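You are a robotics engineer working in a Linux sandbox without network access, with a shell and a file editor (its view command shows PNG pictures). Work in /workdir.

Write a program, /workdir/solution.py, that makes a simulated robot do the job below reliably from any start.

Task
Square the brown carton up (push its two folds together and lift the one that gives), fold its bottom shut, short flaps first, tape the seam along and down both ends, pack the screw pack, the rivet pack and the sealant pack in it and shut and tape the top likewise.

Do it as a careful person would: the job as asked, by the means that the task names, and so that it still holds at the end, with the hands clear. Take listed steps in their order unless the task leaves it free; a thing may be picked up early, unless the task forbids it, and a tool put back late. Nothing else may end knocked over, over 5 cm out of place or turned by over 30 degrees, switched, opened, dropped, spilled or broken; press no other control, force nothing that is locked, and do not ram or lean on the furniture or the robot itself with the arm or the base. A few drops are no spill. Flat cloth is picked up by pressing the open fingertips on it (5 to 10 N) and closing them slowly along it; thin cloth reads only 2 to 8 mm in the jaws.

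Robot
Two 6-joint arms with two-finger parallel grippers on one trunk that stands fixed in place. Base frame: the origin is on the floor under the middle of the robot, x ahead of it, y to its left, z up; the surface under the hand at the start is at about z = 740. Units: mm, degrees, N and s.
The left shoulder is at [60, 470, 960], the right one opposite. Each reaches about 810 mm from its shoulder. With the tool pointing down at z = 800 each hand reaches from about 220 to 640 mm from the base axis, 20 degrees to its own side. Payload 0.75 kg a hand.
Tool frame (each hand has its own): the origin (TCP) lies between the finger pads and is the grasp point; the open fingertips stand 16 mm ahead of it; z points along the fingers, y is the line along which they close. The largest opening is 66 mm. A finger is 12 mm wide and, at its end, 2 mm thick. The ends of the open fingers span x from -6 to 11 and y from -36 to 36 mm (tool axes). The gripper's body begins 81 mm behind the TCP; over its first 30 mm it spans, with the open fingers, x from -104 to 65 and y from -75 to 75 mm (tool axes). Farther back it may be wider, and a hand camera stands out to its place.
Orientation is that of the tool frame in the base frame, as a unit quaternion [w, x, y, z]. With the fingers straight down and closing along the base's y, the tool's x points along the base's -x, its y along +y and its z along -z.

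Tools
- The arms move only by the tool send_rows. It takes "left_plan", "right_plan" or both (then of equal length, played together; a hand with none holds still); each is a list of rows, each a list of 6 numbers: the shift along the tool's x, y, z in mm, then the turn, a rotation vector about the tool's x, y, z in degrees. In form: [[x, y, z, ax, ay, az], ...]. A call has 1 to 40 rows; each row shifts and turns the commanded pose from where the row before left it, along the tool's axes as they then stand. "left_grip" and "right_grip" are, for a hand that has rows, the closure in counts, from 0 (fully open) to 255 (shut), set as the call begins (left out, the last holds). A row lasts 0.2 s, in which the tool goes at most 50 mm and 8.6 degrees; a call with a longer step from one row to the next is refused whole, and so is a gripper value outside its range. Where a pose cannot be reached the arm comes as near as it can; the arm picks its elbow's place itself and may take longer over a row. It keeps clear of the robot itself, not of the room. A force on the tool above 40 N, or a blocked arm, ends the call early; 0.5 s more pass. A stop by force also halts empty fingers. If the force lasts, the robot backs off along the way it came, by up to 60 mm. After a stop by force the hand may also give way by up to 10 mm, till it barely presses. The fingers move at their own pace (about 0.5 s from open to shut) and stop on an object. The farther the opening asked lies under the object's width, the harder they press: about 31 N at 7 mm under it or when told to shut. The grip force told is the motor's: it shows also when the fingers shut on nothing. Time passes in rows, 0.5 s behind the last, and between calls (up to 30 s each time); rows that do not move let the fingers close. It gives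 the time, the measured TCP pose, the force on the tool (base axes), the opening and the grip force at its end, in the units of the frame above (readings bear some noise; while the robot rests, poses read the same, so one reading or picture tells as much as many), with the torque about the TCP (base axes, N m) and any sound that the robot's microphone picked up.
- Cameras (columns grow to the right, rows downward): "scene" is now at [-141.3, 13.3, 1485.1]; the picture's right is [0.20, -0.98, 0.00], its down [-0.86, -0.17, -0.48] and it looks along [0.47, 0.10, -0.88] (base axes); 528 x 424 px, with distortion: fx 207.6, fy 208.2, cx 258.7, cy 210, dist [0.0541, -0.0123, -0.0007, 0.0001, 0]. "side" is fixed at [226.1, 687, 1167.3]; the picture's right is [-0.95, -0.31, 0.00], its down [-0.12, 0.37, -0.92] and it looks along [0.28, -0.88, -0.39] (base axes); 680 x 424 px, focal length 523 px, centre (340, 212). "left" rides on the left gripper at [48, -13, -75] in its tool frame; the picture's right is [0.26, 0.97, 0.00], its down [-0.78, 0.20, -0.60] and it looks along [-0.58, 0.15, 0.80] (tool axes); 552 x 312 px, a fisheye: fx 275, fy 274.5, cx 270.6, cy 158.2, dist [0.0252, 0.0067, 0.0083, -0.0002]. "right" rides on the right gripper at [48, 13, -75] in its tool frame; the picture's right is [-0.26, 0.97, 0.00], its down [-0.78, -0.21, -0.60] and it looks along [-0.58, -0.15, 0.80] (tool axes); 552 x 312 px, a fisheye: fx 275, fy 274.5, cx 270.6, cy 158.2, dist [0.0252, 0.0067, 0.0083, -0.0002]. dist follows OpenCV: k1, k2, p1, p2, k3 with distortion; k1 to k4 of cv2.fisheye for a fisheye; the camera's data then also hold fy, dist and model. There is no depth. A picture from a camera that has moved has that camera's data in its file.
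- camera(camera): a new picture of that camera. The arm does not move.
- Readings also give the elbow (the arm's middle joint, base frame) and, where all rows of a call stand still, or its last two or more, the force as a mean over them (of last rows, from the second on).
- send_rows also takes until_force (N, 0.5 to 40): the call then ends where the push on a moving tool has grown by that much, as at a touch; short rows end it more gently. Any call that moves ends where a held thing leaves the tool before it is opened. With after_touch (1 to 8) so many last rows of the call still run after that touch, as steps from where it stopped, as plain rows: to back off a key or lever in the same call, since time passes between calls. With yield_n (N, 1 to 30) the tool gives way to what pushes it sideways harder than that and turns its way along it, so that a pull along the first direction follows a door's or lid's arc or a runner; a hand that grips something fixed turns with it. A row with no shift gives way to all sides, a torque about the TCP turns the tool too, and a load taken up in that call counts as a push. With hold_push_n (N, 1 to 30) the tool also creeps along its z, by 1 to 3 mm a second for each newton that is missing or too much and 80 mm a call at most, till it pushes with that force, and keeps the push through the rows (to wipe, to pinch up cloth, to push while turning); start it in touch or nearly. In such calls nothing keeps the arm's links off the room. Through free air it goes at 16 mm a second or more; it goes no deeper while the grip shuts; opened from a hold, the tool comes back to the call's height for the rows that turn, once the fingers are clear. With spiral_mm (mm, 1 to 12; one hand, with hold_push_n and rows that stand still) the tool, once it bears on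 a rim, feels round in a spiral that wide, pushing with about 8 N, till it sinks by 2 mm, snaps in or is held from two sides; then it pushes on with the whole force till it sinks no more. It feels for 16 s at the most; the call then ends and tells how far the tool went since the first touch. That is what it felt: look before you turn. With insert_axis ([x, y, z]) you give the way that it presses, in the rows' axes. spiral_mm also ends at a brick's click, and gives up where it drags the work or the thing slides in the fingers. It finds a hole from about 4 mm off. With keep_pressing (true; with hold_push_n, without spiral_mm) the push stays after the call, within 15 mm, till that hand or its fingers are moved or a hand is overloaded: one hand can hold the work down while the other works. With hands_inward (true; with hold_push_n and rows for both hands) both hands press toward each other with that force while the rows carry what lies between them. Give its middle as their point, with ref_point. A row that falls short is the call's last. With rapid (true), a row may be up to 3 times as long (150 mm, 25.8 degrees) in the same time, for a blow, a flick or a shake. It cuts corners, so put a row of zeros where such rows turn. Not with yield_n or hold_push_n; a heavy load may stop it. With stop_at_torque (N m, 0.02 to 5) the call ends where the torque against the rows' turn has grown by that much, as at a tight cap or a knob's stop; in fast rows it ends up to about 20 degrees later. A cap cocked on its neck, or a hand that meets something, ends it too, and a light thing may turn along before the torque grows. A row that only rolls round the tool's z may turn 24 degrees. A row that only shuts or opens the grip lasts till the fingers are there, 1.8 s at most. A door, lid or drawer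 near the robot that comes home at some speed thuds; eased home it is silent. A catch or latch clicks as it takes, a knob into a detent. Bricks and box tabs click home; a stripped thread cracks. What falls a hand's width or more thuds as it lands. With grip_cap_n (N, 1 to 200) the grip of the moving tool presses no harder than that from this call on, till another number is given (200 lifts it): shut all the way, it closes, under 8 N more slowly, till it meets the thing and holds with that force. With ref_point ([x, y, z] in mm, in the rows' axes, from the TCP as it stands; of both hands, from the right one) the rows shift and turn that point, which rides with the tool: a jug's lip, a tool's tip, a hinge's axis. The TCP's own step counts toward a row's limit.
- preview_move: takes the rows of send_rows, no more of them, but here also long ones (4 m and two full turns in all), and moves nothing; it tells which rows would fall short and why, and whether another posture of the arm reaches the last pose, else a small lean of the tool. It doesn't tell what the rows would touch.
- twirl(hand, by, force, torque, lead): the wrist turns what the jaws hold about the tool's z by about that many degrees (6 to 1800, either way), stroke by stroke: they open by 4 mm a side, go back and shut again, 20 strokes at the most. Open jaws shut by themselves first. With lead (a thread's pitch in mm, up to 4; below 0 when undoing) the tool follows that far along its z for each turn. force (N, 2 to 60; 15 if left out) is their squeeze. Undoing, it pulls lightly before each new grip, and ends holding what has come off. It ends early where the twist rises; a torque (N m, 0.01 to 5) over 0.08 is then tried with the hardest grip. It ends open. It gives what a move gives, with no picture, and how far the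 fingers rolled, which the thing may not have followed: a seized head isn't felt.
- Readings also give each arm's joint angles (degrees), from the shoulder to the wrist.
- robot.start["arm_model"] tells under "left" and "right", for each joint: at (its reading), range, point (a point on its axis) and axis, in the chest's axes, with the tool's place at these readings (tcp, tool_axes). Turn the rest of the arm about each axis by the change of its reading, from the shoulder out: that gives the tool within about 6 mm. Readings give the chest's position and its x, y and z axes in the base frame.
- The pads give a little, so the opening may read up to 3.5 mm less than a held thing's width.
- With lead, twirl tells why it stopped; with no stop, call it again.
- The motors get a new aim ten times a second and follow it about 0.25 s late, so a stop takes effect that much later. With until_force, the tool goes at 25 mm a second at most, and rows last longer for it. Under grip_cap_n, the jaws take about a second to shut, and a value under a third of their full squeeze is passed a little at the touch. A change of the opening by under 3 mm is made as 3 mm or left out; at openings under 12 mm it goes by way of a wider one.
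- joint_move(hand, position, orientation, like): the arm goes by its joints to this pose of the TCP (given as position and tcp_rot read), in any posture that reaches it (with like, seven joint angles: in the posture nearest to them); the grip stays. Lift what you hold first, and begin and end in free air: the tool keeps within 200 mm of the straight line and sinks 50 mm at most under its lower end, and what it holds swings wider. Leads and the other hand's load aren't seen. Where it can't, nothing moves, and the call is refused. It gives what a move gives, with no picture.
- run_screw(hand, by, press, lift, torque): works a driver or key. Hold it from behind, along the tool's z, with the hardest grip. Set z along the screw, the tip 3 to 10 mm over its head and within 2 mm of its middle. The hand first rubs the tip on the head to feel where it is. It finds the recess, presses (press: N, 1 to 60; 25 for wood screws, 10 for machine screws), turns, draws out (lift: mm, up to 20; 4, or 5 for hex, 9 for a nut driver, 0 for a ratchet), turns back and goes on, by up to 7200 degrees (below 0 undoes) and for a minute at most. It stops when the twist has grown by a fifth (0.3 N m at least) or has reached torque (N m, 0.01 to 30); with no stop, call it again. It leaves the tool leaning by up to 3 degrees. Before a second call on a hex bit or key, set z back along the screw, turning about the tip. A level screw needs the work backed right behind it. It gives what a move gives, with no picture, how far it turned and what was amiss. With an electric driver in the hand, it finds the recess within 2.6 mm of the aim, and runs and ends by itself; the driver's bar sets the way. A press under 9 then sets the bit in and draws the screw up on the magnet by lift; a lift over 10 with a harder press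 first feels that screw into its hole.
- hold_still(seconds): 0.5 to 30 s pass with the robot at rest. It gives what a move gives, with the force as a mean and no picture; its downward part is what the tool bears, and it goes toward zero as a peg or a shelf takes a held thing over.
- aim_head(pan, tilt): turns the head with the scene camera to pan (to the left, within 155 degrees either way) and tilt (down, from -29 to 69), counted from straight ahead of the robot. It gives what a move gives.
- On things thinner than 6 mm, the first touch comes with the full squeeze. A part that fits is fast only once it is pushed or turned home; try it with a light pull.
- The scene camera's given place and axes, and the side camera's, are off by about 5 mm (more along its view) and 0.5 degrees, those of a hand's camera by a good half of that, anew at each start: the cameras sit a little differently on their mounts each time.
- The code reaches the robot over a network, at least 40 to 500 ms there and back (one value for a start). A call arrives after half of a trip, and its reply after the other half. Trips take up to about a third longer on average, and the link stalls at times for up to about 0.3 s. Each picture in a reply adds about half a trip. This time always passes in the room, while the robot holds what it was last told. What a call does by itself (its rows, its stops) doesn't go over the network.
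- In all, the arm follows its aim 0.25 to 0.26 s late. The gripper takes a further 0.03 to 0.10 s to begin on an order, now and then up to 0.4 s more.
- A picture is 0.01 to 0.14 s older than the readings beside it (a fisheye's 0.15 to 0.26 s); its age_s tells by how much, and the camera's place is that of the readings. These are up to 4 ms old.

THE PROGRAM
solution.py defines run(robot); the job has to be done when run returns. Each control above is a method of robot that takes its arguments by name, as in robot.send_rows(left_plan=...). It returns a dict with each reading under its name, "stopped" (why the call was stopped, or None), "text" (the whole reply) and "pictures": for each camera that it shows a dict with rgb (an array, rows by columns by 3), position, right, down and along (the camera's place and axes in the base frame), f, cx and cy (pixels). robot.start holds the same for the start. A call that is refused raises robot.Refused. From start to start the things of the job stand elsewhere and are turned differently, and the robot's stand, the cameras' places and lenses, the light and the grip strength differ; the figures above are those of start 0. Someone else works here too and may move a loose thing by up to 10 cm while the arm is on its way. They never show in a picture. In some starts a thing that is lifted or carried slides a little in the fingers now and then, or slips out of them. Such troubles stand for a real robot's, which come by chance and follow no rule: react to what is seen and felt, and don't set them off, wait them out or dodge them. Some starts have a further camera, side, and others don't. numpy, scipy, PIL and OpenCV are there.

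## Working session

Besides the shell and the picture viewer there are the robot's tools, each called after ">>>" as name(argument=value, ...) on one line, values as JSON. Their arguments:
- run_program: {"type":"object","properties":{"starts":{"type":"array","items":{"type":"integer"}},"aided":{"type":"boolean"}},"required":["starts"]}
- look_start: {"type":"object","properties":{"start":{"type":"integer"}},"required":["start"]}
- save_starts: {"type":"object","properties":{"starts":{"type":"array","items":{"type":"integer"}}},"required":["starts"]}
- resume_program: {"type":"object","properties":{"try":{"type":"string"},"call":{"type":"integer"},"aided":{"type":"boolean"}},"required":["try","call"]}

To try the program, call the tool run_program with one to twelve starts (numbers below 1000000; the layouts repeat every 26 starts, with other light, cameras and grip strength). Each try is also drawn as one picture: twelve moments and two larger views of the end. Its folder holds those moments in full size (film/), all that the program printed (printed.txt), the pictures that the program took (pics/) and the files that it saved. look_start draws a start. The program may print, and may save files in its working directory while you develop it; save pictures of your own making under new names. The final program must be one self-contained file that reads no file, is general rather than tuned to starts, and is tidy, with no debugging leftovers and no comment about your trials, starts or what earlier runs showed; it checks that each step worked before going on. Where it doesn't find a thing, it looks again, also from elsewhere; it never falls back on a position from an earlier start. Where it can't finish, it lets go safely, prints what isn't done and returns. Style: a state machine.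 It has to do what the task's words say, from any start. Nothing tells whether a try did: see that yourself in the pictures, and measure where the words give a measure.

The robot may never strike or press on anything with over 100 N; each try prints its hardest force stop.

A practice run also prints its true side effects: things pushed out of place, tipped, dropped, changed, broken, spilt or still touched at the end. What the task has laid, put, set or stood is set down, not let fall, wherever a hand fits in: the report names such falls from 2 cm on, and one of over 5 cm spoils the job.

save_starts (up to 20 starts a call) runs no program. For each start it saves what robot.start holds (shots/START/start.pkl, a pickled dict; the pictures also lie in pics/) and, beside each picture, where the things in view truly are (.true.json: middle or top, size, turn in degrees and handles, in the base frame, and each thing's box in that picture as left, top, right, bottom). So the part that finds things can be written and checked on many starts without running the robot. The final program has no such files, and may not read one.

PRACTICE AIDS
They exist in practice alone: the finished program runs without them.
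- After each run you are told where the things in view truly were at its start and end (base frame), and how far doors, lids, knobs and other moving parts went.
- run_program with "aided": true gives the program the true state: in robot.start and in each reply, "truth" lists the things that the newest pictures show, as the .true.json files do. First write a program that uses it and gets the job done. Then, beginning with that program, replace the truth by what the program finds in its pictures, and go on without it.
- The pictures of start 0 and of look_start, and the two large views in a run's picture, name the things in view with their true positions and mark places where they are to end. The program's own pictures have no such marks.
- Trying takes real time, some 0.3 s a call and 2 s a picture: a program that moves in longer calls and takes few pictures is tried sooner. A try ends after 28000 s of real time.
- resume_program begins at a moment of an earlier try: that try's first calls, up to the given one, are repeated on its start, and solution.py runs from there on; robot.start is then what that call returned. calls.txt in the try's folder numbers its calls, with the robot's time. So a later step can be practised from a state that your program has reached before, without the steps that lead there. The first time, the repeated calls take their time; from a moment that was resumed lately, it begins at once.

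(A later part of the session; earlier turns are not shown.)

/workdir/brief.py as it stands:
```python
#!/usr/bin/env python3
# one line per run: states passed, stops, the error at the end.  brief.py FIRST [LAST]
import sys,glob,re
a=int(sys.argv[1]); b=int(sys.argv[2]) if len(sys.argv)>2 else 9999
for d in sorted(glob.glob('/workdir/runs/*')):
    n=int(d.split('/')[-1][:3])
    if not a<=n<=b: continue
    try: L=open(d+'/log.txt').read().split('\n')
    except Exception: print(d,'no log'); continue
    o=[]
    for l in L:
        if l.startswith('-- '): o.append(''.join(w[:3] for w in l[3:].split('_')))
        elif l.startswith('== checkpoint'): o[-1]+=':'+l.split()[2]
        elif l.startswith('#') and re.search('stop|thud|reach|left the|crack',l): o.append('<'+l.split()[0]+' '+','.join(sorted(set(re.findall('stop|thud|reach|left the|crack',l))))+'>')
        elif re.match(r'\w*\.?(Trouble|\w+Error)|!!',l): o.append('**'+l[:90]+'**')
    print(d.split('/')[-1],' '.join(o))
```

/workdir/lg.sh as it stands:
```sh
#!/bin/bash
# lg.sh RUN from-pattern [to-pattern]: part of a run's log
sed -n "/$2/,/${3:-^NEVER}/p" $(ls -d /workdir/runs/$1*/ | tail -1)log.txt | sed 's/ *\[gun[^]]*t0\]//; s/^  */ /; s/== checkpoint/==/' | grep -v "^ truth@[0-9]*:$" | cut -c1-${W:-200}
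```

>>> run_program(starts=[27,28,29,31,34,35], aided=true)

```text
start 27: the program ran to its end; ended at 193 s after 114 calls; force stops 0; side effects: parcel screws is still touched; parcel rivets is still touched; picture: runs/086_start27/film.png
truly, at the start (base frame, mm): brown carton middle [392.0, -99.0, 742.0], turned -58.0 degrees; screw pack middle [377.0, 96.0, 760.0], turned -120.0 degrees; brown carton inside top [354.0, -122.0, 828.0], turned -58.0 degrees; rivet pack middle [428.0, 209.0, 758.0], turned -78.0 degrees; sealant pack middle [591.0, 114.0, 757.0], turned -32.0 degrees; brown carton back bottom flap middle [402.0, -292.0, 752.0], turned to 0.0 degrees (shut 90.0, open 0.0); brown carton back wall middle [482.0, -243.0, 752.0], turned to 178.0 degrees (shut 90.0, open 0.0); brown carton right bottom flap middle [424.0, -320.0, 745.0], turned to -0.0 degrees (shut 90.0, open 0.0); brown carton right wall middle [500.0, -273.0, 745.0], turned to 2.0 degrees (shut 90.0, open 0.0); brown carton front bottom flap middle [312.0, -148.0, 742.0], turned to 0.0 degrees (shut 90.0, open 0.0); brown carton back top flap middle [561.0, -194.0, 752.0], turned to 0.0 degrees (shut 90.0, open 0.0); brown carton left bottom flap middle [297.0, -116.0, 749.0], turned to 0.0 degrees (shut 90.0, open 0.0); brown carton left wall middle [374.0, -69.0, 749.0], turned to 2.0 degrees (shut 90.0, open 0.0); brown carton right top flap middle [577.0, -225.0, 745.0], turned to -0.0 degrees (shut 90.0, open 0.0); brown carton left top flap middle [450.0, -21.0, 749.0], turned to 0.0 degrees (shut 90.0, open 0.0); brown carton front top flap middle [472.0, -49.0, 742.0], turned to 0.0 degrees (shut 90.0, open 0.0)
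truly, at the end (base frame, mm): brown carton middle [392.0, -99.0, 742.0], turned -58.0 degrees; screw pack middle [77.0, -88.0, 853.0], turned -90.0 degrees; brown carton inside top [354.0, -122.0, 828.0], turned -58.0 degrees; rivet pack middle [76.0, 2.0, 851.0], turned -90.0 degrees; sealant pack middle [591.0, 114.0, 757.0], turned -32.0 degrees; red tape gun middle [428.0, -514.0, 769.0], turned 1.0 degrees
truly, parts that move: brown carton back bottom flap turns from 90 (shut) to 0 (open) degrees: 0 at the start, 0 to 0 on the way, 0 at the end; brown carton back wall turns from 90 (shut) to 0 (open) degrees: 178 at the start, 178 to 178 on the way, 178 at the end; brown carton right bottom flap turns from 90 (shut) to 0 (open) degrees: -0 at the start, -0 to -0 on the way, -0 at the end; brown carton right wall turns from 90 (shut) to 0 (open) degrees: 2 at the start, 2 to 2 on the way, 2 at the end; brown carton front bottom flap turns from 90 (shut) to 0 (open) degrees: 0 at the start, 0 to 0 on the way, 0 at the end; brown carton back top flap turns from 90 (shut) to 0 (open) degrees: 0 at the start, 0 to 0 on the way, 0 at the end; brown carton left bottom flap turns from 90 (shut) to 0 (open) degrees: 0 at the start, 0 to 0 on the way, 0 at the end; brown carton left wall turns from 90 (shut) to 0 (open) degrees: 2 at the start, 2 to 2 on the way, 2 at the end
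Not done: squaring the carton up, shutting and taping its bottom, packing the screw pack, packing the rivet pack, packing the sealant pack, shutting and taping its top

start 28: the program ran to its end; ended at 667 s after 319 calls; force stops 2, the hardest at 40 N; side effects: parcel screws is still touched; parcel rivets is still touched; parcel sealant is still touched; picture: runs/086_start28/film.png
truly, at the start (base frame, mm): brown carton middle [519.0, -160.0, 742.0], turned -111.0 degrees; screw pack middle [329.0, 69.0, 760.0], turned 140.0 degrees; brown carton inside top [478.0, -145.0, 828.0], turned -111.0 degrees; rivet pack middle [476.0, 123.0, 758.0], turned -118.0 degrees; sealant pack middle [469.0, 36.0, 757.0], turned -80.0 degrees; brown carton back bottom flap middle [372.0, -286.0, 752.0], turned to 0.0 degrees (shut 90.0, open 0.0); brown carton right bottom flap middle [363.0, -321.0, 745.0], turned to -0.0 degrees (shut 90.0, open 0.0); brown carton front bottom flap middle [432.0, -127.0, 742.0], turned to 0.0 degrees (shut 90.0, open 0.0); brown carton back wall middle [460.0, -319.0, 752.0], turned to 178.0 degrees (shut 90.0, open 0.0); brown carton left bottom flap middle [448.0, -96.0, 749.0], turned to 0.0 degrees (shut 90.0, open 0.0); brown carton left wall middle [532.0, -127.0, 749.0], turned to 2.0 degrees (shut 90.0, open 0.0); brown carton back top flap middle [548.0, -352.0, 752.0], turned to 0.0 degrees (shut 90.0, open 0.0); brown carton front top flap middle [607.0, -193.0, 742.0], turned to 0.0 degrees (shut 90.0, open 0.0); brown carton left top flap middle [616.0, -159.0, 749.0], turned to 0.0 degrees (shut 90.0, open 0.0)
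truly, at the end (base frame, mm): brown carton middle [299.0, -177.0, 876.0], turned -73.0 degrees; screw pack middle [81.0, -93.0, 853.0], turned 90.0 degrees; brown carton inside top [382.0, -153.0, 921.0], turned -73.0 degrees; rivet pack middle [86.0, 80.0, 851.0], turned -89.0 degrees; sealant pack middle [81.0, -7.0, 850.0], turned -90.0 degrees; brown carton right bottom flap middle [405.0, -229.0, 925.0], turned to 88.2 degrees (shut 90.0, open 0.0); brown carton right wall middle [417.0, -271.0, 876.0], turned to 89.0 degrees (shut 90.0, open 0.0); brown carton front bottom flap middle [332.0, -168.0, 953.0], turned to 52.7 degrees (shut 90.0, open 0.0); brown carton back bottom flap middle [433.0, -141.0, 953.0], turned to 52.7 degrees (shut 90.0, open 0.0); brown carton right top flap middle [417.0, -271.0, 787.0], turned to 0.2 degrees (shut 90.0, open 0.0)
truly, parts that move: brown carton back bottom flap turns from 90 (shut) to 0 (open) degrees: 0 at the start, -7.8 to 90.3 on the way, 52.7 at the end; brown carton right bottom flap turns from 90 (shut) to 0 (open) degrees: -0 at the start, -0 to 109.4 on the way, 88.2 at the end; brown carton front bottom flap turns from 90 (shut) to 0 (open) degrees: 0 at the start, -1.5 to 90.3 on the way, 52.7 at the end; brown carton back wall turns from 90 (shut) to 0 (open) degrees: 178 at the start, 89.2 to 178 on the way, 91 at the end; brown carton left bottom flap turns from 90 (shut) to 0 (open) degrees: 0 at the start, 0 to 111.5 on the way, 88.2 at the end; brown carton left wall turns from 90 (shut) to 0 (open) degrees: 2 at the start, 2 to 90.8 on the way, 89 at the end; brown carton back top flap turns from 90 (shut) to 0 (open) degrees: 0 at the start, -2.4 to 1.6 on the way, 0.6 at the end; brown carton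 front top flap turns from 90 (shut) to 0 (open) degrees: 0 at the start, -0.3 to 4.9 on the way, 1.3 at the end
Not done: shutting and taping its bottom, packing the screw pack, packing the rivet pack, packing the sealant pack, shutting and taping its top

start 29: the program ran to its end; ended at 1629 s after 769 calls; force stops 0; side effects: none; picture: runs/086_start29/film.png
truly, at the start (base frame, mm): screw pack middle [387.0, 134.0, 760.0], turned -93.0 degrees; brown carton inside top [451.0, -110.0, 828.0], turned -120.0 degrees; rivet pack middle [421.0, 228.0, 758.0], turned -92.0 degrees; sealant pack middle [520.0, 119.0, 757.0], turned 143.0 degrees; brown carton left bottom flap middle [429.0, -57.0, 749.0], turned to 0.0 degrees (shut 90.0, open 0.0); brown carton front bottom flap middle [408.0, -86.0, 742.0], turned to 0.0 degrees (shut 90.0, open 0.0); brown carton back bottom flap middle [323.0, -233.0, 752.0], turned to 0.0 degrees (shut 90.0, open 0.0); brown carton left wall middle [507.0, -102.0, 749.0], turned to 2.0 degrees (shut 90.0, open 0.0); brown carton back wall middle [405.0, -280.0, 752.0], turned to 178.0 degrees (shut 90.0, open 0.0); brown carton left top flap middle [585.0, -147.0, 749.0], turned to 0.0 degrees (shut 90.0, open 0.0); brown carton front top flap middle [571.0, -179.0, 742.0], turned to 0.0 degrees (shut 90.0, open 0.0); brown carton back top flap middle [486.0, -326.0, 752.0], turned to 0.0 degrees (shut 90.0, open 0.0)
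truly, at the end (base frame, mm): brown carton middle [484.0, -137.0, 792.0], turned -74.0 degrees; brown carton right top flap middle [422.0, -239.0, 839.0], turned to 90.0 degrees (shut 90.0, open 0.0); red tape gun middle [466.0, -532.0, 769.0], turned 7.0 degrees; brown carton right wall middle [435.0, -280.0, 792.0], turned to 88.6 degrees (shut 90.0, open 0.0); brown carton back top flap middle [360.0, -177.0, 843.0], turned to 90.2 degrees (shut 90.0, open 0.0)
truly, parts that move: brown carton left bottom flap turns from 90 (shut) to 0 (open) degrees: 0 at the start, 0 to 94.1 on the way, 89.7 at the end; brown carton front bottom flap turns from 90 (shut) to 0 (open) degrees: 0 at the start, -1.2 to 90.3 on the way, 90 at the end; brown carton back bottom flap turns from 90 (shut) to 0 (open) degrees: 0 at the start, -8 to 90.3 on the way, 90 at the end; brown carton left wall turns from 90 (shut) to 0 (open) degrees: 2 at the start, 2 to 90.9 on the way, 88.6 at the end; brown carton back wall turns from 90 (shut) to 0 (open) degrees: 178 at the start, 89.1 to 178 on the way, 91.4 at the end; brown carton left top flap turns from 90 (shut) to 0 (open) degrees: 0 at the start, -0.2 to 106.1 on the way, 90 at the end; brown carton front top flap turns from 90 (shut) to 0 (open) degrees: 0 at the start, -1.3 to 90.3 on the way, 90.3 at the end; brown carton back top flap turns from 90 (shut) to 0 (open) degrees: 0 at the start, -2.2 to 90.3 on the way, 90.2 at the end
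Not done: shutting and taping its top

start 31: the program ran to its end; ended at 1366 s after 575 calls; force stops 0; side effects: parcel screws is still touched; parcel rivets is still touched; parcel sealant is still touched; picture: runs/086_start31/film.png
truly, at the start (base frame, mm): brown carton middle [507.0, -209.0, 742.0], turned -95.0 degrees; screw pack middle [311.0, 74.0, 760.0], turned 59.0 degrees; brown carton inside top [462.0, -205.0, 828.0], turned -95.0 degrees; rivet pack middle [382.0, 189.0, 758.0], turned -88.0 degrees; sealant pack middle [483.0, 64.0, 757.0], turned -86.0 degrees; brown carton left bottom flap middle [420.0, -166.0, 749.0], turned to 0.0 degrees (shut 90.0, open 0.0); brown carton front bottom flap middle [413.0, -201.0, 742.0], turned to 0.0 degrees (shut 90.0, open 0.0); brown carton left wall middle [510.0, -174.0, 749.0], turned to 2.0 degrees (shut 90.0, open 0.0); brown carton back bottom flap middle [399.0, -370.0, 752.0], turned to 0.0 degrees (shut 90.0, open 0.0); brown carton back wall middle [493.0, -378.0, 752.0], turned to 178.0 degrees (shut 90.0, open 0.0); brown carton right bottom flap middle [400.0, -406.0, 745.0], turned to -0.0 degrees (shut 90.0, open 0.0); brown carton left top flap middle [599.0, -181.0, 749.0], turned to 0.0 degrees (shut 90.0, open 0.0); brown carton front top flap middle [600.0, -216.0, 742.0], turned to 0.0 degrees (shut 90.0, open 0.0); brown carton back top flap middle [586.0, -386.0, 752.0], turned to 0.0 degrees (shut 90.0, open 0.0); carton leaflet middle [744.0, -62.0, 873.0], turned -72.0 degrees; red tape gun middle [459.0, -568.0, 769.0], turned 3.0 degrees
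truly, at the end (base frame, mm): brown carton middle [339.0, -204.0, 876.0], turned -73.0 degrees; screw pack middle [84.0, -90.0, 853.0], turned 90.0 degrees; brown carton inside top [422.0, -178.0, 921.0], turned -73.0 degrees; rivet pack middle [83.0, -1.0, 851.0], turned -90.0 degrees; sealant pack middle [79.0, 89.0, 850.0], turned -90.0 degrees; brown carton right bottom flap middle [447.0, -255.0, 923.0], turned to 90.0 degrees (shut 90.0, open 0.0); brown carton right wall middle [458.0, -297.0, 876.0], turned to 88.5 degrees (shut 90.0, open 0.0); brown carton front bottom flap middle [380.0, -191.0, 927.0], turned to 90.2 degrees (shut 90.0, open 0.0); brown carton back bottom flap middle [465.0, -170.0, 927.0], turned to 90.3 degrees (shut 90.0, open 0.0); red tape gun middle [459.0, -574.0, 769.0], turned 3.0 degrees; brown carton right top flap middle [458.0, -297.0, 787.0], turned to 0.2 degrees (shut 90.0, open 0.0); brown carton left bottom flap middle [398.0, -106.0, 923.0], turned to 90.0 degrees (shut 90.0, open 0.0)
truly, parts that move: brown carton left bottom flap turns from 90 (shut) to 0 (open) degrees: 0 at the start, 0 to 92.8 on the way, 90 at the end; brown carton front bottom flap turns from 90 (shut) to 0 (open) degrees: 0 at the start, -0.7 to 90.3 on the way, 90.2 at the end; brown carton left wall turns from 90 (shut) to 0 (open) degrees: 2 at the start, 2 to 90.8 on the way, 88.5 at the end; brown carton back bottom flap turns from 90 (shut) to 0 (open) degrees: 0 at the start, -7.6 to 90.3 on the way, 90.3 at the end; brown carton back wall turns from 90 (shut) to 0 (open) degrees: 178 at the start, 89.2 to 178 on the way, 91.5 at the end; brown carton right bottom flap turns from 90 (shut) to 0 (open) degrees: -0 at the start, -0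 to 110.4 on the way, 90 at the end; brown carton left top flap turns from 90 (shut) to 0 (open) degrees: 0 at the start, -0.1 to 0 on the way, -0.1 at the end; brown carton front top flap turns from 90 (shut) to 0 (open) degrees: 0 at the start, -2.5 to 2.2 on the way, -1.2 at the end
Not done: shutting and taping its bottom, packing the screw pack, packing the rivet pack, packing the sealant pack, shutting and taping its top

start 34: the program ran to its end; ended at 1616 s after 698 calls; force stops 0; side effects: none; picture: runs/086_start34/film.png
truly, at the start (base frame, mm): brown carton middle [357.0, -176.0, 742.0], turned -82.0 degrees; screw pack middle [309.0, 74.0, 760.0], turned 51.0 degrees; brown carton inside top [313.0, -182.0, 828.0], turned -82.0 degrees; rivet pack middle [396.0, 177.0, 758.0], turned -101.0 degrees; sealant pack middle [517.0, 76.0, 757.0], turned 70.0 degrees; brown carton back top flap middle [474.0, -331.0, 752.0], turned to 0.0 degrees (shut 90.0, open 0.0); brown carton back wall middle [381.0, -344.0, 752.0], turned to 178.0 degrees (shut 90.0, open 0.0); brown carton back bottom flap middle [288.0, -358.0, 752.0], turned to 0.0 degrees (shut 90.0, open 0.0); brown carton front top flap middle [450.0, -163.0, 742.0], turned to 0.0 degrees (shut 90.0, open 0.0); brown carton left top flap middle [441.0, -128.0, 749.0], turned to 0.0 degrees (shut 90.0, open 0.0); brown carton left wall middle [352.0, -141.0, 749.0], turned to 2.0 degrees (shut 90.0, open 0.0); brown carton front bottom flap middle [264.0, -189.0, 742.0], turned to 0.0 degrees (shut 90.0, open 0.0); red tape gun middle [409.0, -575.0, 769.0], turned -1.0 degrees; brown carton left bottom flap middle [263.0, -154.0, 749.0], turned to 0.0 degrees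 (shut 90.0, open 0.0); orange crew t-shirt middle [733.0, -553.0, 784.0], its own corners (two of the hem, then the upper outer ends) [[827.0, -545.0, 743.0], [723.0, -572.0, 742.0], [814.0, -424.0, 752.0], [802.0, -612.0, 741.0]], the middle of its top edge [623.0, -521.0, 744.0], 12% lying open; carton leaflet middle [752.0, 0.0, 873.0], turned -93.0 degrees
truly, at the end (base frame, mm): brown carton middle [495.0, -138.0, 792.0], turned -74.0 degrees; brown carton right top flap middle [433.0, -239.0, 839.0], turned to 90.0 degrees (shut 90.0, open 0.0); red tape gun middle [410.0, -573.0, 769.0], turned -2.0 degrees; brown carton right wall middle [445.0, -280.0, 792.0], turned to 89.2 degrees (shut 90.0, open 0.0); brown carton back top flap middle [370.0, -176.0, 843.0], turned to 90.2 degrees (shut 90.0, open 0.0)
truly, parts that move: brown carton back top flap turns from 90 (shut) to 0 (open) degrees: 0 at the start, -1.2 to 90.3 on the way, 90.2 at the end; brown carton back wall turns from 90 (shut) to 0 (open) degrees: 178 at the start, 89.6 to 178 on the way, 90.8 at the end; brown carton back bottom flap turns from 90 (shut) to 0 (open) degrees: 0 at the start, -8.5 to 90.3 on the way, 90 at the end; brown carton front top flap turns from 90 (shut) to 0 (open) degrees: 0 at the start, -3.8 to 90.3 on the way, 90.3 at the end; brown carton left top flap turns from 90 (shut) to 0 (open) degrees: 0 at the start, -0.3 to 112.9 on the way, 90 at the end; brown carton left wall turns from 90 (shut) to 0 (open) degrees: 2 at the start, 2 to 90.4 on the way, 89.2 at the end; brown carton front bottom flap turns from 90 (shut) to 0 (open) degrees: 0 at the start, -0.3 to 90.3 on the way, 90 at the end; brown carton left bottom flap turns from 90 (shut) to 0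 (open) degrees: 0 at the start, 0 to 105.3 on the way, 89.7 at the end

start 35: the program ran to its end; ended at 979 s after 478 calls; force stops 6, the hardest at 52 N; side effects: parcel sealant broken; screw pack was let fall 3 cm into its place; picture: runs/086_start35/film.png
truly, at the start (base frame, mm): brown carton middle [413.0, -271.0, 742.0], turned -85.0 degrees; screw pack middle [304.0, -30.0, 760.0], turned 162.0 degrees; brown carton inside top [369.0, -275.0, 828.0], turned -85.0 degrees; rivet pack middle [426.0, 76.0, 758.0], turned -80.0 degrees; sealant pack middle [516.0, -46.0, 757.0], turned -14.0 degrees; brown carton back wall middle [427.0, -441.0, 752.0], turned to 178.0 degrees (shut 90.0, open 0.0); brown carton back bottom flap middle [334.0, -448.0, 752.0], turned to 0.0 degrees (shut 90.0, open 0.0); brown carton front bottom flap middle [320.0, -279.0, 742.0], turned to 0.0 degrees (shut 90.0, open 0.0); brown carton left wall middle [410.0, -236.0, 749.0], turned to 2.0 degrees (shut 90.0, open 0.0); brown carton left bottom flap middle [321.0, -244.0, 749.0], turned to 0.0 degrees (shut 90.0, open 0.0); brown carton right wall middle [430.0, -476.0, 745.0], turned to 2.0 degrees (shut 90.0, open 0.0); brown carton right bottom flap middle [340.0, -483.0, 745.0], turned to -0.0 degrees (shut 90.0, open 0.0); brown carton back top flap middle [521.0, -433.0, 752.0], turned to 0.0 degrees (shut 90.0, open 0.0); brown carton front top flap middle [507.0, -264.0, 742.0], turned to 0.0 degrees (shut 90.0, open 0.0); brown carton left top flap middle [500.0, -229.0, 749.0], turned to 0.0 degrees (shut 90.0, open 0.0); brown carton right top flap middle [520.0, -468.0, 745.0], turned to -0.0 degrees (shut 90.0, open 0.0)
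truly, at the end (base frame, mm): brown carton middle [509.0, -185.0, 792.0], turned -77.0 degrees; screw pack middle [472.0, -210.0, 766.0], turned -167.0 degrees; brown carton inside top [424.0, -205.0, 748.0], turned -77.0 degrees; rivet pack middle [473.0, -179.0, 803.0], turned 24.0 degrees; sealant pack middle [374.0, -222.0, 764.0], turned 16.0 degrees; brown carton back top flap middle [341.0, -232.0, 886.0], turned to -0.4 degrees (shut 90.0, open 0.0); brown carton right top flap middle [442.0, -286.0, 837.0], turned to 92.9 degrees (shut 90.0, open 0.0); brown carton right wall middle [453.0, -327.0, 792.0], turned to 87.7 degrees (shut 90.0, open 0.0); brown carton front top flap middle [495.0, -189.0, 884.0], turned to 19.2 degrees (shut 90.0, open 0.0)
truly, parts that move: brown carton back wall turns from 90 (shut) to 0 (open) degrees: 178 at the start, 87.9 to 178 on the way, 92.3 at the end; brown carton back bottom flap turns from 90 (shut) to 0 (open) degrees: 0 at the start, -8.8 to 90.3 on the way, 90 at the end; brown carton front bottom flap turns from 90 (shut) to 0 (open) degrees: 0 at the start, -0.9 to 90.3 on the way, 90 at the end; brown carton left wall turns from 90 (shut) to 0 (open) degrees: 2 at the start, 2 to 92.1 on the way, 87.7 at the end; brown carton left bottom flap turns from 90 (shut) to 0 (open) degrees: 0 at the start, 0 to 99.8 on the way, 89.7 at the end; brown carton right wall turns from 90 (shut) to 0 (open) degrees: 2 at the start, 2 to 92.1 on the way, 87.7 at the end; brown carton right bottom flap turns from 90 (shut) to 0 (open) degrees: -0 at the start, -0 to 109.1 on the way, 89.7 at the end; brown carton back top flap turns from 90 (shut) to 0 (open) degrees: 0 at the start, -1 to 1.1 on the way, -0.4 at the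 end
Not done: shutting and taping its top
```

```bash
cd /workdir && ./brief.py 86 | cut -c1-1800; grep -h sounds runs/086_*/log.txt | cut -c1-250
```

```text
086_start27 sur:47 cleben:66 cleben:85 cleben **!! dev.Trouble: no hand can get at it**:89 rec:91 cleben **!! dev.Trouble: no hand can get at it**:95 rec:97 cleben **!! dev.Trouble: no hand can get at it**:101 rec:103 cleben **!! dev.Trouble: no hand can get at it**:107 rec:109 cleben **!! dev.Trouble: no hand can get at it**:113 **!! gave up**
086_start28 sur:47 cleben:66 cleben:85 cleben:104 cleben:106 shifla:111 shifla:116 shifla:118 squ <#122 stop> **!! dev.Trouble: an arm was stopped on its way**:125 rec:135 cleben:137 shifla:139 squ <#143 stop> **!! dev.Trouble: an arm was stopped on its way**:146 rec:156 cleben:158 shifla:160 squ:175 sta:185 ove:192 follef:199 folrig:212 follon:229 keeshu:232 fetgun:245 seagun <#248 left the,stop,thud> **!! dev.Trouble: an arm was stopped on its way**:251 rec:262 shuaga:270 keeshu:273 fetgun **!! dev.Trouble: the tape gun is not to be seen**:284 rec:289 shuaga:302 keeshu:305 fetgun **!! dev.Trouble: the tape gun is not to be seen**:316 **!! gave up**
086_start29 sur:47 cleben:66 cleben:85 cleben:104 cleben:106 shifla:111 shifla:113 squ:128 sta:138 ove:145 follef:152 folrig:165 follon:182 keeshu:185 fetgun:198 seagun:206 tap:237 retgun:245 chesea:253 tipove:260 setupr:268 pac:293 pac:318 pac:343 foltop:351 follon <#356 left the,stop>:369 keeshu:372 fetgun:387 seagun:395 tap:426 retgun:434 chesea:442 shuaga:450 keeshu:453 fetgun:466 seagun:474 tap:505 retgun:513 chesea:521 shuaga:529 keeshu:532 fetgun:545 seagun:553 tap:584 retgun:592 chesea:600 shuaga:608 keeshu:611 fetgun:624 seagun:632 tap:663 retgun:671 chesea:679 shuaga:687 keeshu:690 fetgun:703 seagun:711 tap:741 retgun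 <#745 reach> **!! Refused: it found no way there; nothing moved**:748 rec:759 chesea:767 **!! gave up**
086_start31 sur:47 cleben:66 cleben:85 cleben:104 cleben:106 shifla:111 shifla:116 shifla:118 squ:133 sta:143 ove:150 follef:157 folrig:170 follon:187 keeshu:190 fetgun:203 seagun:211 tap:242 retgun:250 chesea:258 shuaga:266 keeshu:269 fetgun:282 seagun:290 tap:321 retgun:329 chesea:337 shuaga:345 keeshu:348 fetgun:361 seagun:369 tap:400 retgun:408 chesea:416 shuaga:424 keeshu:427 fetgun:440 seagun:448 tap:479 retgun:487 chesea:495 shuaga:503 keeshu:506 fetgun:519 seagun:527 tap:558 retgun:566 chesea:574 **!! gave up**
086_start34 sur:51 cleben:70 cleben:89 cleben:108 cleben:110 shifla:115 shifla:117 squ:131 sta:141 ove:148 follef:155 folrig:168 follon:185 keeshu:188 fetgun:201 seagun:209 tap:239 retgun <#243 reach> **!! Refused: it found no way there; nothing moved**:246 rec <#248 reach>:257 chesea:265 tipove:274 setupr:282 pac:307 pac:332 pac:357 foltop:365 follon:382 keeshu:385 fetgun:398 seagun:406 tap:436 retgun:444 chesea:452 shuaga:460 keeshu:463 fetgun:476 seagun:484 tap:514 retgun:522 chesea:530 shuaga <#532 reach>:549 keeshu:552 fetgun:565 seagun:573 tap:603 retgun:611 chesea:619 shuaga:627 keeshu:630 fetgun:643 seagun:651 tap:681 retgun:689 chesea:697 **!! DONE**
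086_start35 sur:47 cleben:66 cleben:85 cleben:104 cleben:106 shifla:111 shifla:113 squ:128 sta:138 ove:145 follef:152 folrig:165 follon:182 keeshu:185 fetgun:198 seagun:206 tap:237 retgun:245 chesea:253 tipove:260 setupr <#267 reach>:270 pac <#287 stop>:295 pac <#314 stop>:322 pac **!! dev.Trouble: the fingers have not got round the sealant pack**:338 rec:345 pac <#357 crack>:370 foltop:383 follon <#393 left the,stop> <#394 stop> **!! dev.Trouble: an arm was stopped on its way**:397 rec:408 follon <#418 stop> **!! dev.Trouble: an arm was stopped on its way**:421 rec:432 follon <#442 stop> **!! dev.Trouble: an arm was stopped on its way**:445 rec:456 follon <#466 stop> **!! dev.Trouble: an arm was stopped on its way**:469 **!! gave up**
      sounds {'air': ' snap', 'right end': ' rip rip rip', 'edge': ' rip', 'seam': ' rip, rip, rip rip, rip', 'left end': ' rip'}
      sounds {'air': ' snap', 'right end': ' rip, snap, rip snap, rip rip rip', 'edge': ' rip', 'seam': ' rip, rip, rip rip, rip, rip', 'left end': ' snap, rip, snap, rip'}
      sounds {'air': ' snap', 'right end': ' rip snap, rip snap, rip rip rip', 'edge': ' rip', 'seam': ' rip, rip, rip rip, rip, rip', 'left end': ' snap, rip'}
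      sounds {'air': ' snap', 'right end': ' rip, snap, rip snap, rip rip rip', 'edge': ' rip', 'seam': ' rip, rip, rip rip, rip', 'left end': ' rip rip rip snap, rip'}
      sounds {'air': ' snap', 'right end': ' rip snap, rip snap, rip rip rip', 'edge': ' rip', 'seam': ' rip, rip, rip rip, rip, rip', 'left end': ''}
      sounds {'air': ' snap', 'right end': ' rip, snap, rip snap, rip rip rip', 'edge': ' rip', 'seam': ' rip, rip, rip rip, rip', 'left end': ' snap, rip, snap, rip'}
      sounds {'air': ' snap', 'right end': ' rip rip rip', 'edge': ' rip', 'seam': ' rip, rip, rip rip, rip', 'left end': ''}
      sounds {'air': ' snap', 'right end': ' rip rip rip', 'edge': ' rip', 'seam': ' rip, rip, rip rip, rip, rip', 'left end': ''}
      sounds {'air': ' snap', 'right end': ' rip rip rip', 'edge': ' rip', 'seam': ' rip, rip, rip rip, rip', 'left end': ''}
      sounds {'air': ' snap', 'right end': ' rip rip rip', 'edge': '', 'seam': ' rip, rip, rip rip, rip', 'left end': ''}
      sounds {'air': ' snap', 'right end': ' rip rip rip', 'edge': ' rip', 'seam': ' rip, rip, rip rip, rip', 'left end': ''}
      sounds {'air': ' snap', 'right end': ' rip rip rip', 'edge': ' rip', 'seam': ' rip, rip, rip rip, rip', 'left end': ' rip rip'}
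      sounds {'air': ' snap', 'right end': ' rip rip rip', 'edge': ' rip', 'seam': ' rip, rip, rip rip, rip', 'left end': ' rip rip snap, rip'}
      sounds {'air': ' snap', 'right end': ' rip rip rip', 'edge': '', 'seam': ' rip, rip, rip rip, rip', 'left end': ' rip rip rip snap, rip'}
      sounds {'air': ' snap', 'right end': ' rip rip rip', 'edge': ' rip', 'seam': ' rip, rip, rip rip, rip', 'left end': ' rip rip rip snap, rip'}
      sounds {'air': ' snap, rip snap', 'right end': ' rip rip rip', 'edge': ' rip', 'seam': ' rip, rip, rip rip, rip, rip', 'left end': ' rip rip rip'}
      sounds {'air': ' snap', 'right end': ' rip rip rip', 'edge': ' rip', 'seam': ' rip, rip, rip rip, rip', 'left end': ' rip rip'}
```

```bash
cd /workdir && cat roller.py; W=170 ./lg.sh 086_start31 'checkpoint 211' 'checkpoint 242' | grep -v truth
```

```text
#!/usr/bin/env python3
# true roller place in the carton's top frame for each picture of a run
import sys; sys.path.insert(0,'/workdir/exp')
from aid import *
for r in sys.argv[1:]:
  C=None
  for f in sorted(glob.glob(f'/workdir/runs/{r}*/p[0-9]*.pkl')):
    d=pickle.load(open(f,'rb')); S=d['truth']; t=S.get('red tape gun')
    if 'brown carton' in S: C=truth_carton(S,off=0*X)
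    if not t or t['centre'][2]<800 or not C or abs(t['tilt']-90)>20: continue
    top=C.top()+1.5*BOARD*Z; c,h=top.inv()@t['centre'],top.inv()@t['handles'][0]
    lean=np.degrees(np.arctan2((c-h)[0],(h-c)[2])-np.arctan2(17.5,94)); R=axes(-Y,x=(sind(lean),0,-cosd(lean)))
    T=top.inv()@d['at']['right']; tl=np.degrees(np.arctan2(T.R[0,0],-T.R[2,0])); p=c+R@ROLLER; g=T@holding_gun(Pose()).inv()
    print(f.split('/')[-2][:3],f.split('/')[-1][:4],'roller',ints(p),'wall gap %.0f top gap %.0f lean %.0f tool %.0f'%(abs(p[0])-END-BOARD/2-ROLLER_RADIUS,p[2]-ROLLER_RADIUS,lean,tl),'grip off',ints(c+R@GUN_HANDLE-g@GUN_HANDLE),'w%.0f'%d['w']['right'],'carton off',ints((top.inv()@d['state']['carton'].top()).p[:2]))
== 211 after seat_gun
-- tape
#212 t476 R[498 -485 990] e[2 -3 -1] a1 F[1 0 -2] w22
#213 t478 R[489 -454 987] e[2 -1 -4] a0 F[6 -4 -9] w22 heard: rip
#214 t479 R[488 -453 987] e[1 1 -4] a0 F[4 -5 -6] w22
 below 49
#215 t481 R[487 -449 997] e[0 4 -7] a1 F[3 -4 -10] w22
 below 42
#216 t482 R[486 -447 1008] e[-1 6 -8] a2 F[0 -4 -10] w23
 below 33
#217 t484 R[486 -449 1023] e[-1 5 -7] a1 F[0 -5 -10] w24 heard: rip
 below 16
#218 t485 R[489 -450 1034] e[2 3 -5] a1 F[2 -4 -11] w24 heard: rip
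 below 3
#220 t494 R[446 -313 1130] e[2 -2 4] a1 F[0 -3 3] w22 heard: rip
#221 t498 R[414 -210 1132] e[0 1 4] a1 F[-1 -2 7] w22 heard: rip, rip, rip
#223 t502 L[444 -51 980] e[1 1 9] a1 F[-2 1 1] w30
#224 t505 L[442 -50 943] e[-2 2 -1] a0 F[-4 2 27] w30
#225 t509 R[364 -40 1131] e[2 -3 5] a1 F[-2 -6 4] w22 heard: rip, rip
#226 t517 R[318 112 1019] e[1 -2 5] a0 F[-2 -8 -2] w22
#228 t519 R[315 106 1009] e[-5 4 -6] a1 F[0 12 -8] w22
#230 t521 R[313 101 1008] e[-9 7 -4] a2 F[1 13 -6] w22
#232 t523 R[313 99 1003] e[-10 6 0] a2 F[0 10 -4] w22
#234 t524 R[317 89 989] e[-9 7 0] a2 F[1 11 -5] w24
#236 t526 R[317 87 985] e[-10 7 -2] a2 F[0 11 -6] w24
#238 t528 R[320 108 1003] e[2 -2 6] a1 F[-1 -9 -2] w24
#239 t536 L[372 469 1175] e[-2 -1 1] a0 F[0 0 -2] w30
#240 t540 R[343 37 1079] e[3 0 -7] a0 F[1 9 -6] w24 heard: snap
#241 t544 R[451 -326 1193] e[4 -4 0] a1 F[4 3 -3] w22
 sounds {'air': ' snap', 'right end': ' rip rip rip', 'edge': ' rip', 'seam': ' rip, rip, rip rip, rip', 'left end': ''}
== 242 after tape
```

```bash
cd /workdir && ./roller.py 086_start31 | head -9; echo; ./roller.py 086_start34 | head -18;  echo; ./roller.py 086_start29 | head -18; ls runs/086_start31/p2[2-5]*png
```

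```text
086 p210 roller [304 -22 -43] wall gap 168 top gap -55 lean -1 tool -0 grip off [-1 -3 2] w22 carton off [-3 -5]
086 p219 roller [135 2 -10] wall gap -1 top gap -23 lean -42 tool -53 grip off [-2 7 0] w24 carton off [-3 -5]
086 p222 roller [13 3 12] wall gap -123 top gap -1 lean 5 tool 5 grip off [-3 9 -6] w22 carton off [-3 -5]
086 p227 roller [-141 3 -10] wall gap 5 top gap -23 lean 70 tool 70 grip off [2 8 -6] w22 carton off [-4 -6]
086 p229 roller [-137 0 -22] wall gap 0 top gap -35 lean 69 tool 70 grip off [2 9 -7] w22 carton off [-4 -6]
086 p231 roller [-137 -4 -31] wall gap 1 top gap -43 lean 67 tool 70 grip off [2 9 -7] w22 carton off [-4 -6]
086 p233 roller [-137 -4 -39] wall gap 1 top gap -51 lean 65 tool 69 grip off [1 9 -7] w22 carton off [-4 -6]
086 p235 roller [-137 -3 -69] wall gap 1 top gap -81 lean 60 tool 69 grip off [2 9 -8] w24 carton off [-4 -6]
086 p237 roller [-137 -3 -74] wall gap 1 top gap -87 lean 59 tool 69 grip off [3 10 -7] w24 carton off [-4 -6]

086 p208 roller [315 -10 -41] wall gap 178 top gap -53 lean -2 tool -0 grip off [1 -11 1] w22 carton off [-4 -1]
086 p216 roller [134 -1 -11] wall gap -2 top gap -24 lean -44 tool -46 grip off [1 -3 1] w22 carton off [-4 -1]
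086 p219 roller [17 -7 12] wall gap -119 top gap -0 lean 5 tool 5 grip off [1 -1 -1] w22 carton off [-4 -1]
086 p224 roller [-138 -8 -8] wall gap 2 top gap -20 lean 69 tool 70 grip off [3 2 -3] w22 carton off [-3 -3]
086 p226 roller [-137 -14 -18] wall gap 0 top gap -30 lean 69 tool 70 grip off [3 3 -3] w22 carton off [-3 -3]
086 p228 roller [-137 -18 -20] wall gap 1 top gap -33 lean 67 tool 70 grip off [3 4 -2] w22 carton off [-4 -1]
086 p230 roller [-137 -18 -28] wall gap 1 top gap -40 lean 66 tool 69 grip off [4 4 -3] w22 carton off [-4 -1]
086 p232 roller [-137 -18 -41] wall gap 1 top gap -53 lean 65 tool 69 grip off [4 4 -4] w22 carton off [-4 -1]
086 p234 roller [-138 -20 -54] wall gap 1 top gap -67 lean 65 tool 68 grip off [3 4 -2] w22 carton off [-4 -1]
086 p242 roller [313 -7 20] wall gap 177 top gap 7 lean -3 tool -1 grip off [2 -11 0] w22 carton off [-4 0]
086 p251 roller [312 -4 34] wall gap 176 top gap 22 lean -2 tool 0 grip off [1 -9 -1] w22 carton off [-4 0]
086 p405 roller [319 7 51] wall gap 183 top gap 38 lean -0 tool 0 grip off [2 -7 1] w22 carton off [-4 0]
086 p413 roller [135 0 -12] wall gap -1 top gap -24 lean -42 tool -46 grip off [2 -1 0] w22 carton off [-4 0]
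086 p416 roller [13 -1 13] wall gap -123 top gap 0 lean 5 tool 5 grip off [1 1 -1] w22 carton off [-4 0]
086 p421 roller [-138 -8 -7] wall gap 2 top gap -20 lean 70 tool 70 grip off [4 5 -3] w22 carton off [-3 -2]
086 p423 roller [-135 -16 -16] wall gap -1 top gap -29 lean 69 tool 70 grip off [5 6 -3] w22 carton off [-3 -2]
086 p425 roller [-136 -19 -18] wall gap -0 top gap -31 lean 67 tool 70 grip off [3 7 -3] w22 carton off [-3 -2]
086 p427 roller [-135 -20 -22] wall gap -1 top gap -35 lean 67 tool 69 grip off [4 7 -3] w22 carton off [-3 -2]

086 p205 roller [305 -6 -44] wall gap 169 top gap -56 lean -1 tool 0 grip off [-1 -4 -1] w22 carton off [-1 0]
086 p214 roller [135 1 -12] wall gap -1 top gap -24 lean -41 tool -57 grip off [-4 4 -3] w26 carton off [-1 0]
086 p217 roller [16 0 12] wall gap -120 top gap -0 lean 5 tool 5 grip off [1 4 -9] w22 carton off [-1 0]
086 p222 roller [-136 4 -9] wall gap -0 top gap -21 lean 69 tool 70 grip off [8 3 -4] w22 carton off [-1 5]
086 p224 roller [-136 -3 -24] wall gap -0 top gap -37 lean 67 tool 70 grip off [8 3 -5] w22 carton off [-1 5]
086 p226 roller [-137 -5 -32] wall gap 1 top gap -45 lean 64 tool 70 grip off [8 4 -5] w23 carton off [-1 5]
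086 p228 roller [-136 -5 -37] wall gap 0 top gap -50 lean 63 tool 69 grip off [8 4 -6] w23 carton off [-1 5]
086 p230 roller [-137 -4 -51] wall gap 1 top gap -63 lean 61 tool 68 grip off [8 4 -5] w23 carton off [-1 5]
086 p232 roller [-137 -4 -68] wall gap 1 top gap -80 lean 60 tool 69 grip off [9 4 -7] w24 carton off [-1 5]
086 p240 roller [299 -6 8] wall gap 163 top gap -4 lean -5 tool -1 grip off [-2 -5 -11] w22 carton off [1 0]
086 p394 roller [321 -1 44] wall gap 185 top gap 31 lean -2 tool -1 grip off [-1 -3 0] w22 carton off [-1 -2]
086 p403 roller [135 0 -13] wall gap -1 top gap -26 lean -41 tool -55 grip off [-2 4 -2] w25 carton off [-1 -2]
086 p406 roller [13 2 12] wall gap -123 top gap -1 lean 4 tool 5 grip off [0 6 -7] w22 carton off [-1 -2]
086 p411 roller [-138 -1 -7] wall gap 2 top gap -20 lean 69 tool 69 grip off [6 4 -3] w22 carton off [-1 -2]
086 p413 roller [-137 -9 -22] wall gap 0 top gap -35 lean 68 tool 70 grip off [6 5 -3] w22 carton off [-1 -2]
086 p415 roller [-134 -12 -26] wall gap -2 top gap -39 lean 66 tool 70 grip off [6 5 -4] w23 carton off [-1 -2]
086 p417 roller [-137 -10 -32] wall gap 0 top gap -45 lean 63 tool 69 grip off [6 7 -4] w23 carton off [-1 -2]
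086 p419 roller [-134 -10 -55] wall gap -2 top gap -67 lean 60 tool 68 grip off [7 6 -5] w24 carton off [-1 -2]
runs/086_start31/p222_side.png
runs/086_start31/p227_side.png
runs/086_start31/p229_side.png
runs/086_start31/p231_side.png
runs/086_start31/p233_side.png
runs/086_start31/p235_side.png
runs/086_start31/p237_side.png
runs/086_start31/p245_right.png
runs/086_start31/p252_left.png
runs/086_start31/p255_right.png
runs/086_start31/p257_scene.png
runs/086_start31/p259_scene.png
```

```bash
cd /workdir; cat mont.py; ls runs/086_start34/p2[5-6]*png runs/086_start34/p4[45]*png runs/086_start29/p2[45]*png runs/086_start29/p4[34]*png
```

```text
#!/usr/bin/env python3
import os; os.path.exists("/workdir/v/a.png") and os.remove("/workdir/v/a.png")
# usage: mont.py out cols scale file[:x0,y0,x1,y1] ...
import sys,cv2,numpy as np,os
out,cols,sc=sys.argv[1],int(sys.argv[2]),float(sys.argv[3])
ims=[];crop=None
for a in sys.argv[4:]:
    if a.startswith('@'):
        crop=[int(v) for v in a[1:].split(',')] if len(a)>1 else None; continue
    im=cv2.imread(a)
    if crop: im=im[crop[1]:crop[3],crop[0]:crop[2]]
    im=cv2.resize(im,None,fx=sc,fy=sc,interpolation=cv2.INTER_CUBIC if sc>1 else cv2.INTER_AREA)
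    cv2.putText(im,os.path.basename(a)[:-4],(3,14),0,0.5,(0,255,255),1,cv2.LINE_AA)
    ims.append(im)
h=max(i.shape[0] for i in ims);w=max(i.shape[1] for i in ims)
rows=(len(ims)+cols-1)//cols
M=np.zeros((rows*h,min(cols,len(ims))*w,3),np.uint8)
for k,i in enumerate(ims): M[k//cols*h:k//cols*h+i.shape[0],k%cols*w:k%cols*w+i.shape[1]]=i
cv2.imwrite(out,M);print(M.shape)
runs/086_start29/p240_right.png
runs/086_start29/p247_left.png
runs/086_start29/p250_right.png
runs/086_start29/p252_scene.png
runs/086_start29/p259_scene.png
runs/086_start29/p436_left.png
runs/086_start29/p439_right.png
runs/086_start29/p441_scene.png
runs/086_start29/p443_scene.png
runs/086_start34/p251_right.png
runs/086_start34/p256_scene.png
runs/086_start34/p259_left.png
runs/086_start34/p262_right.png
runs/086_start34/p264_scene.png
runs/086_start34/p446_left.png
runs/086_start34/p449_right.png
runs/086_start34/p451_scene.png
runs/086_start34/p453_scene.png
```

```bash
cd /workdir && R=runs/086_start; ./mont.py v/a.png 3 1.3 @110,0,440,240 ${R}31/p252_left.png ${R}34/p259_left.png ${R}34/p446_left.png ${R}29/p247_left.png ${R}29/p436_left.png ${R}29/p439_right.png
```

```text
(624, 1287, 3)
```

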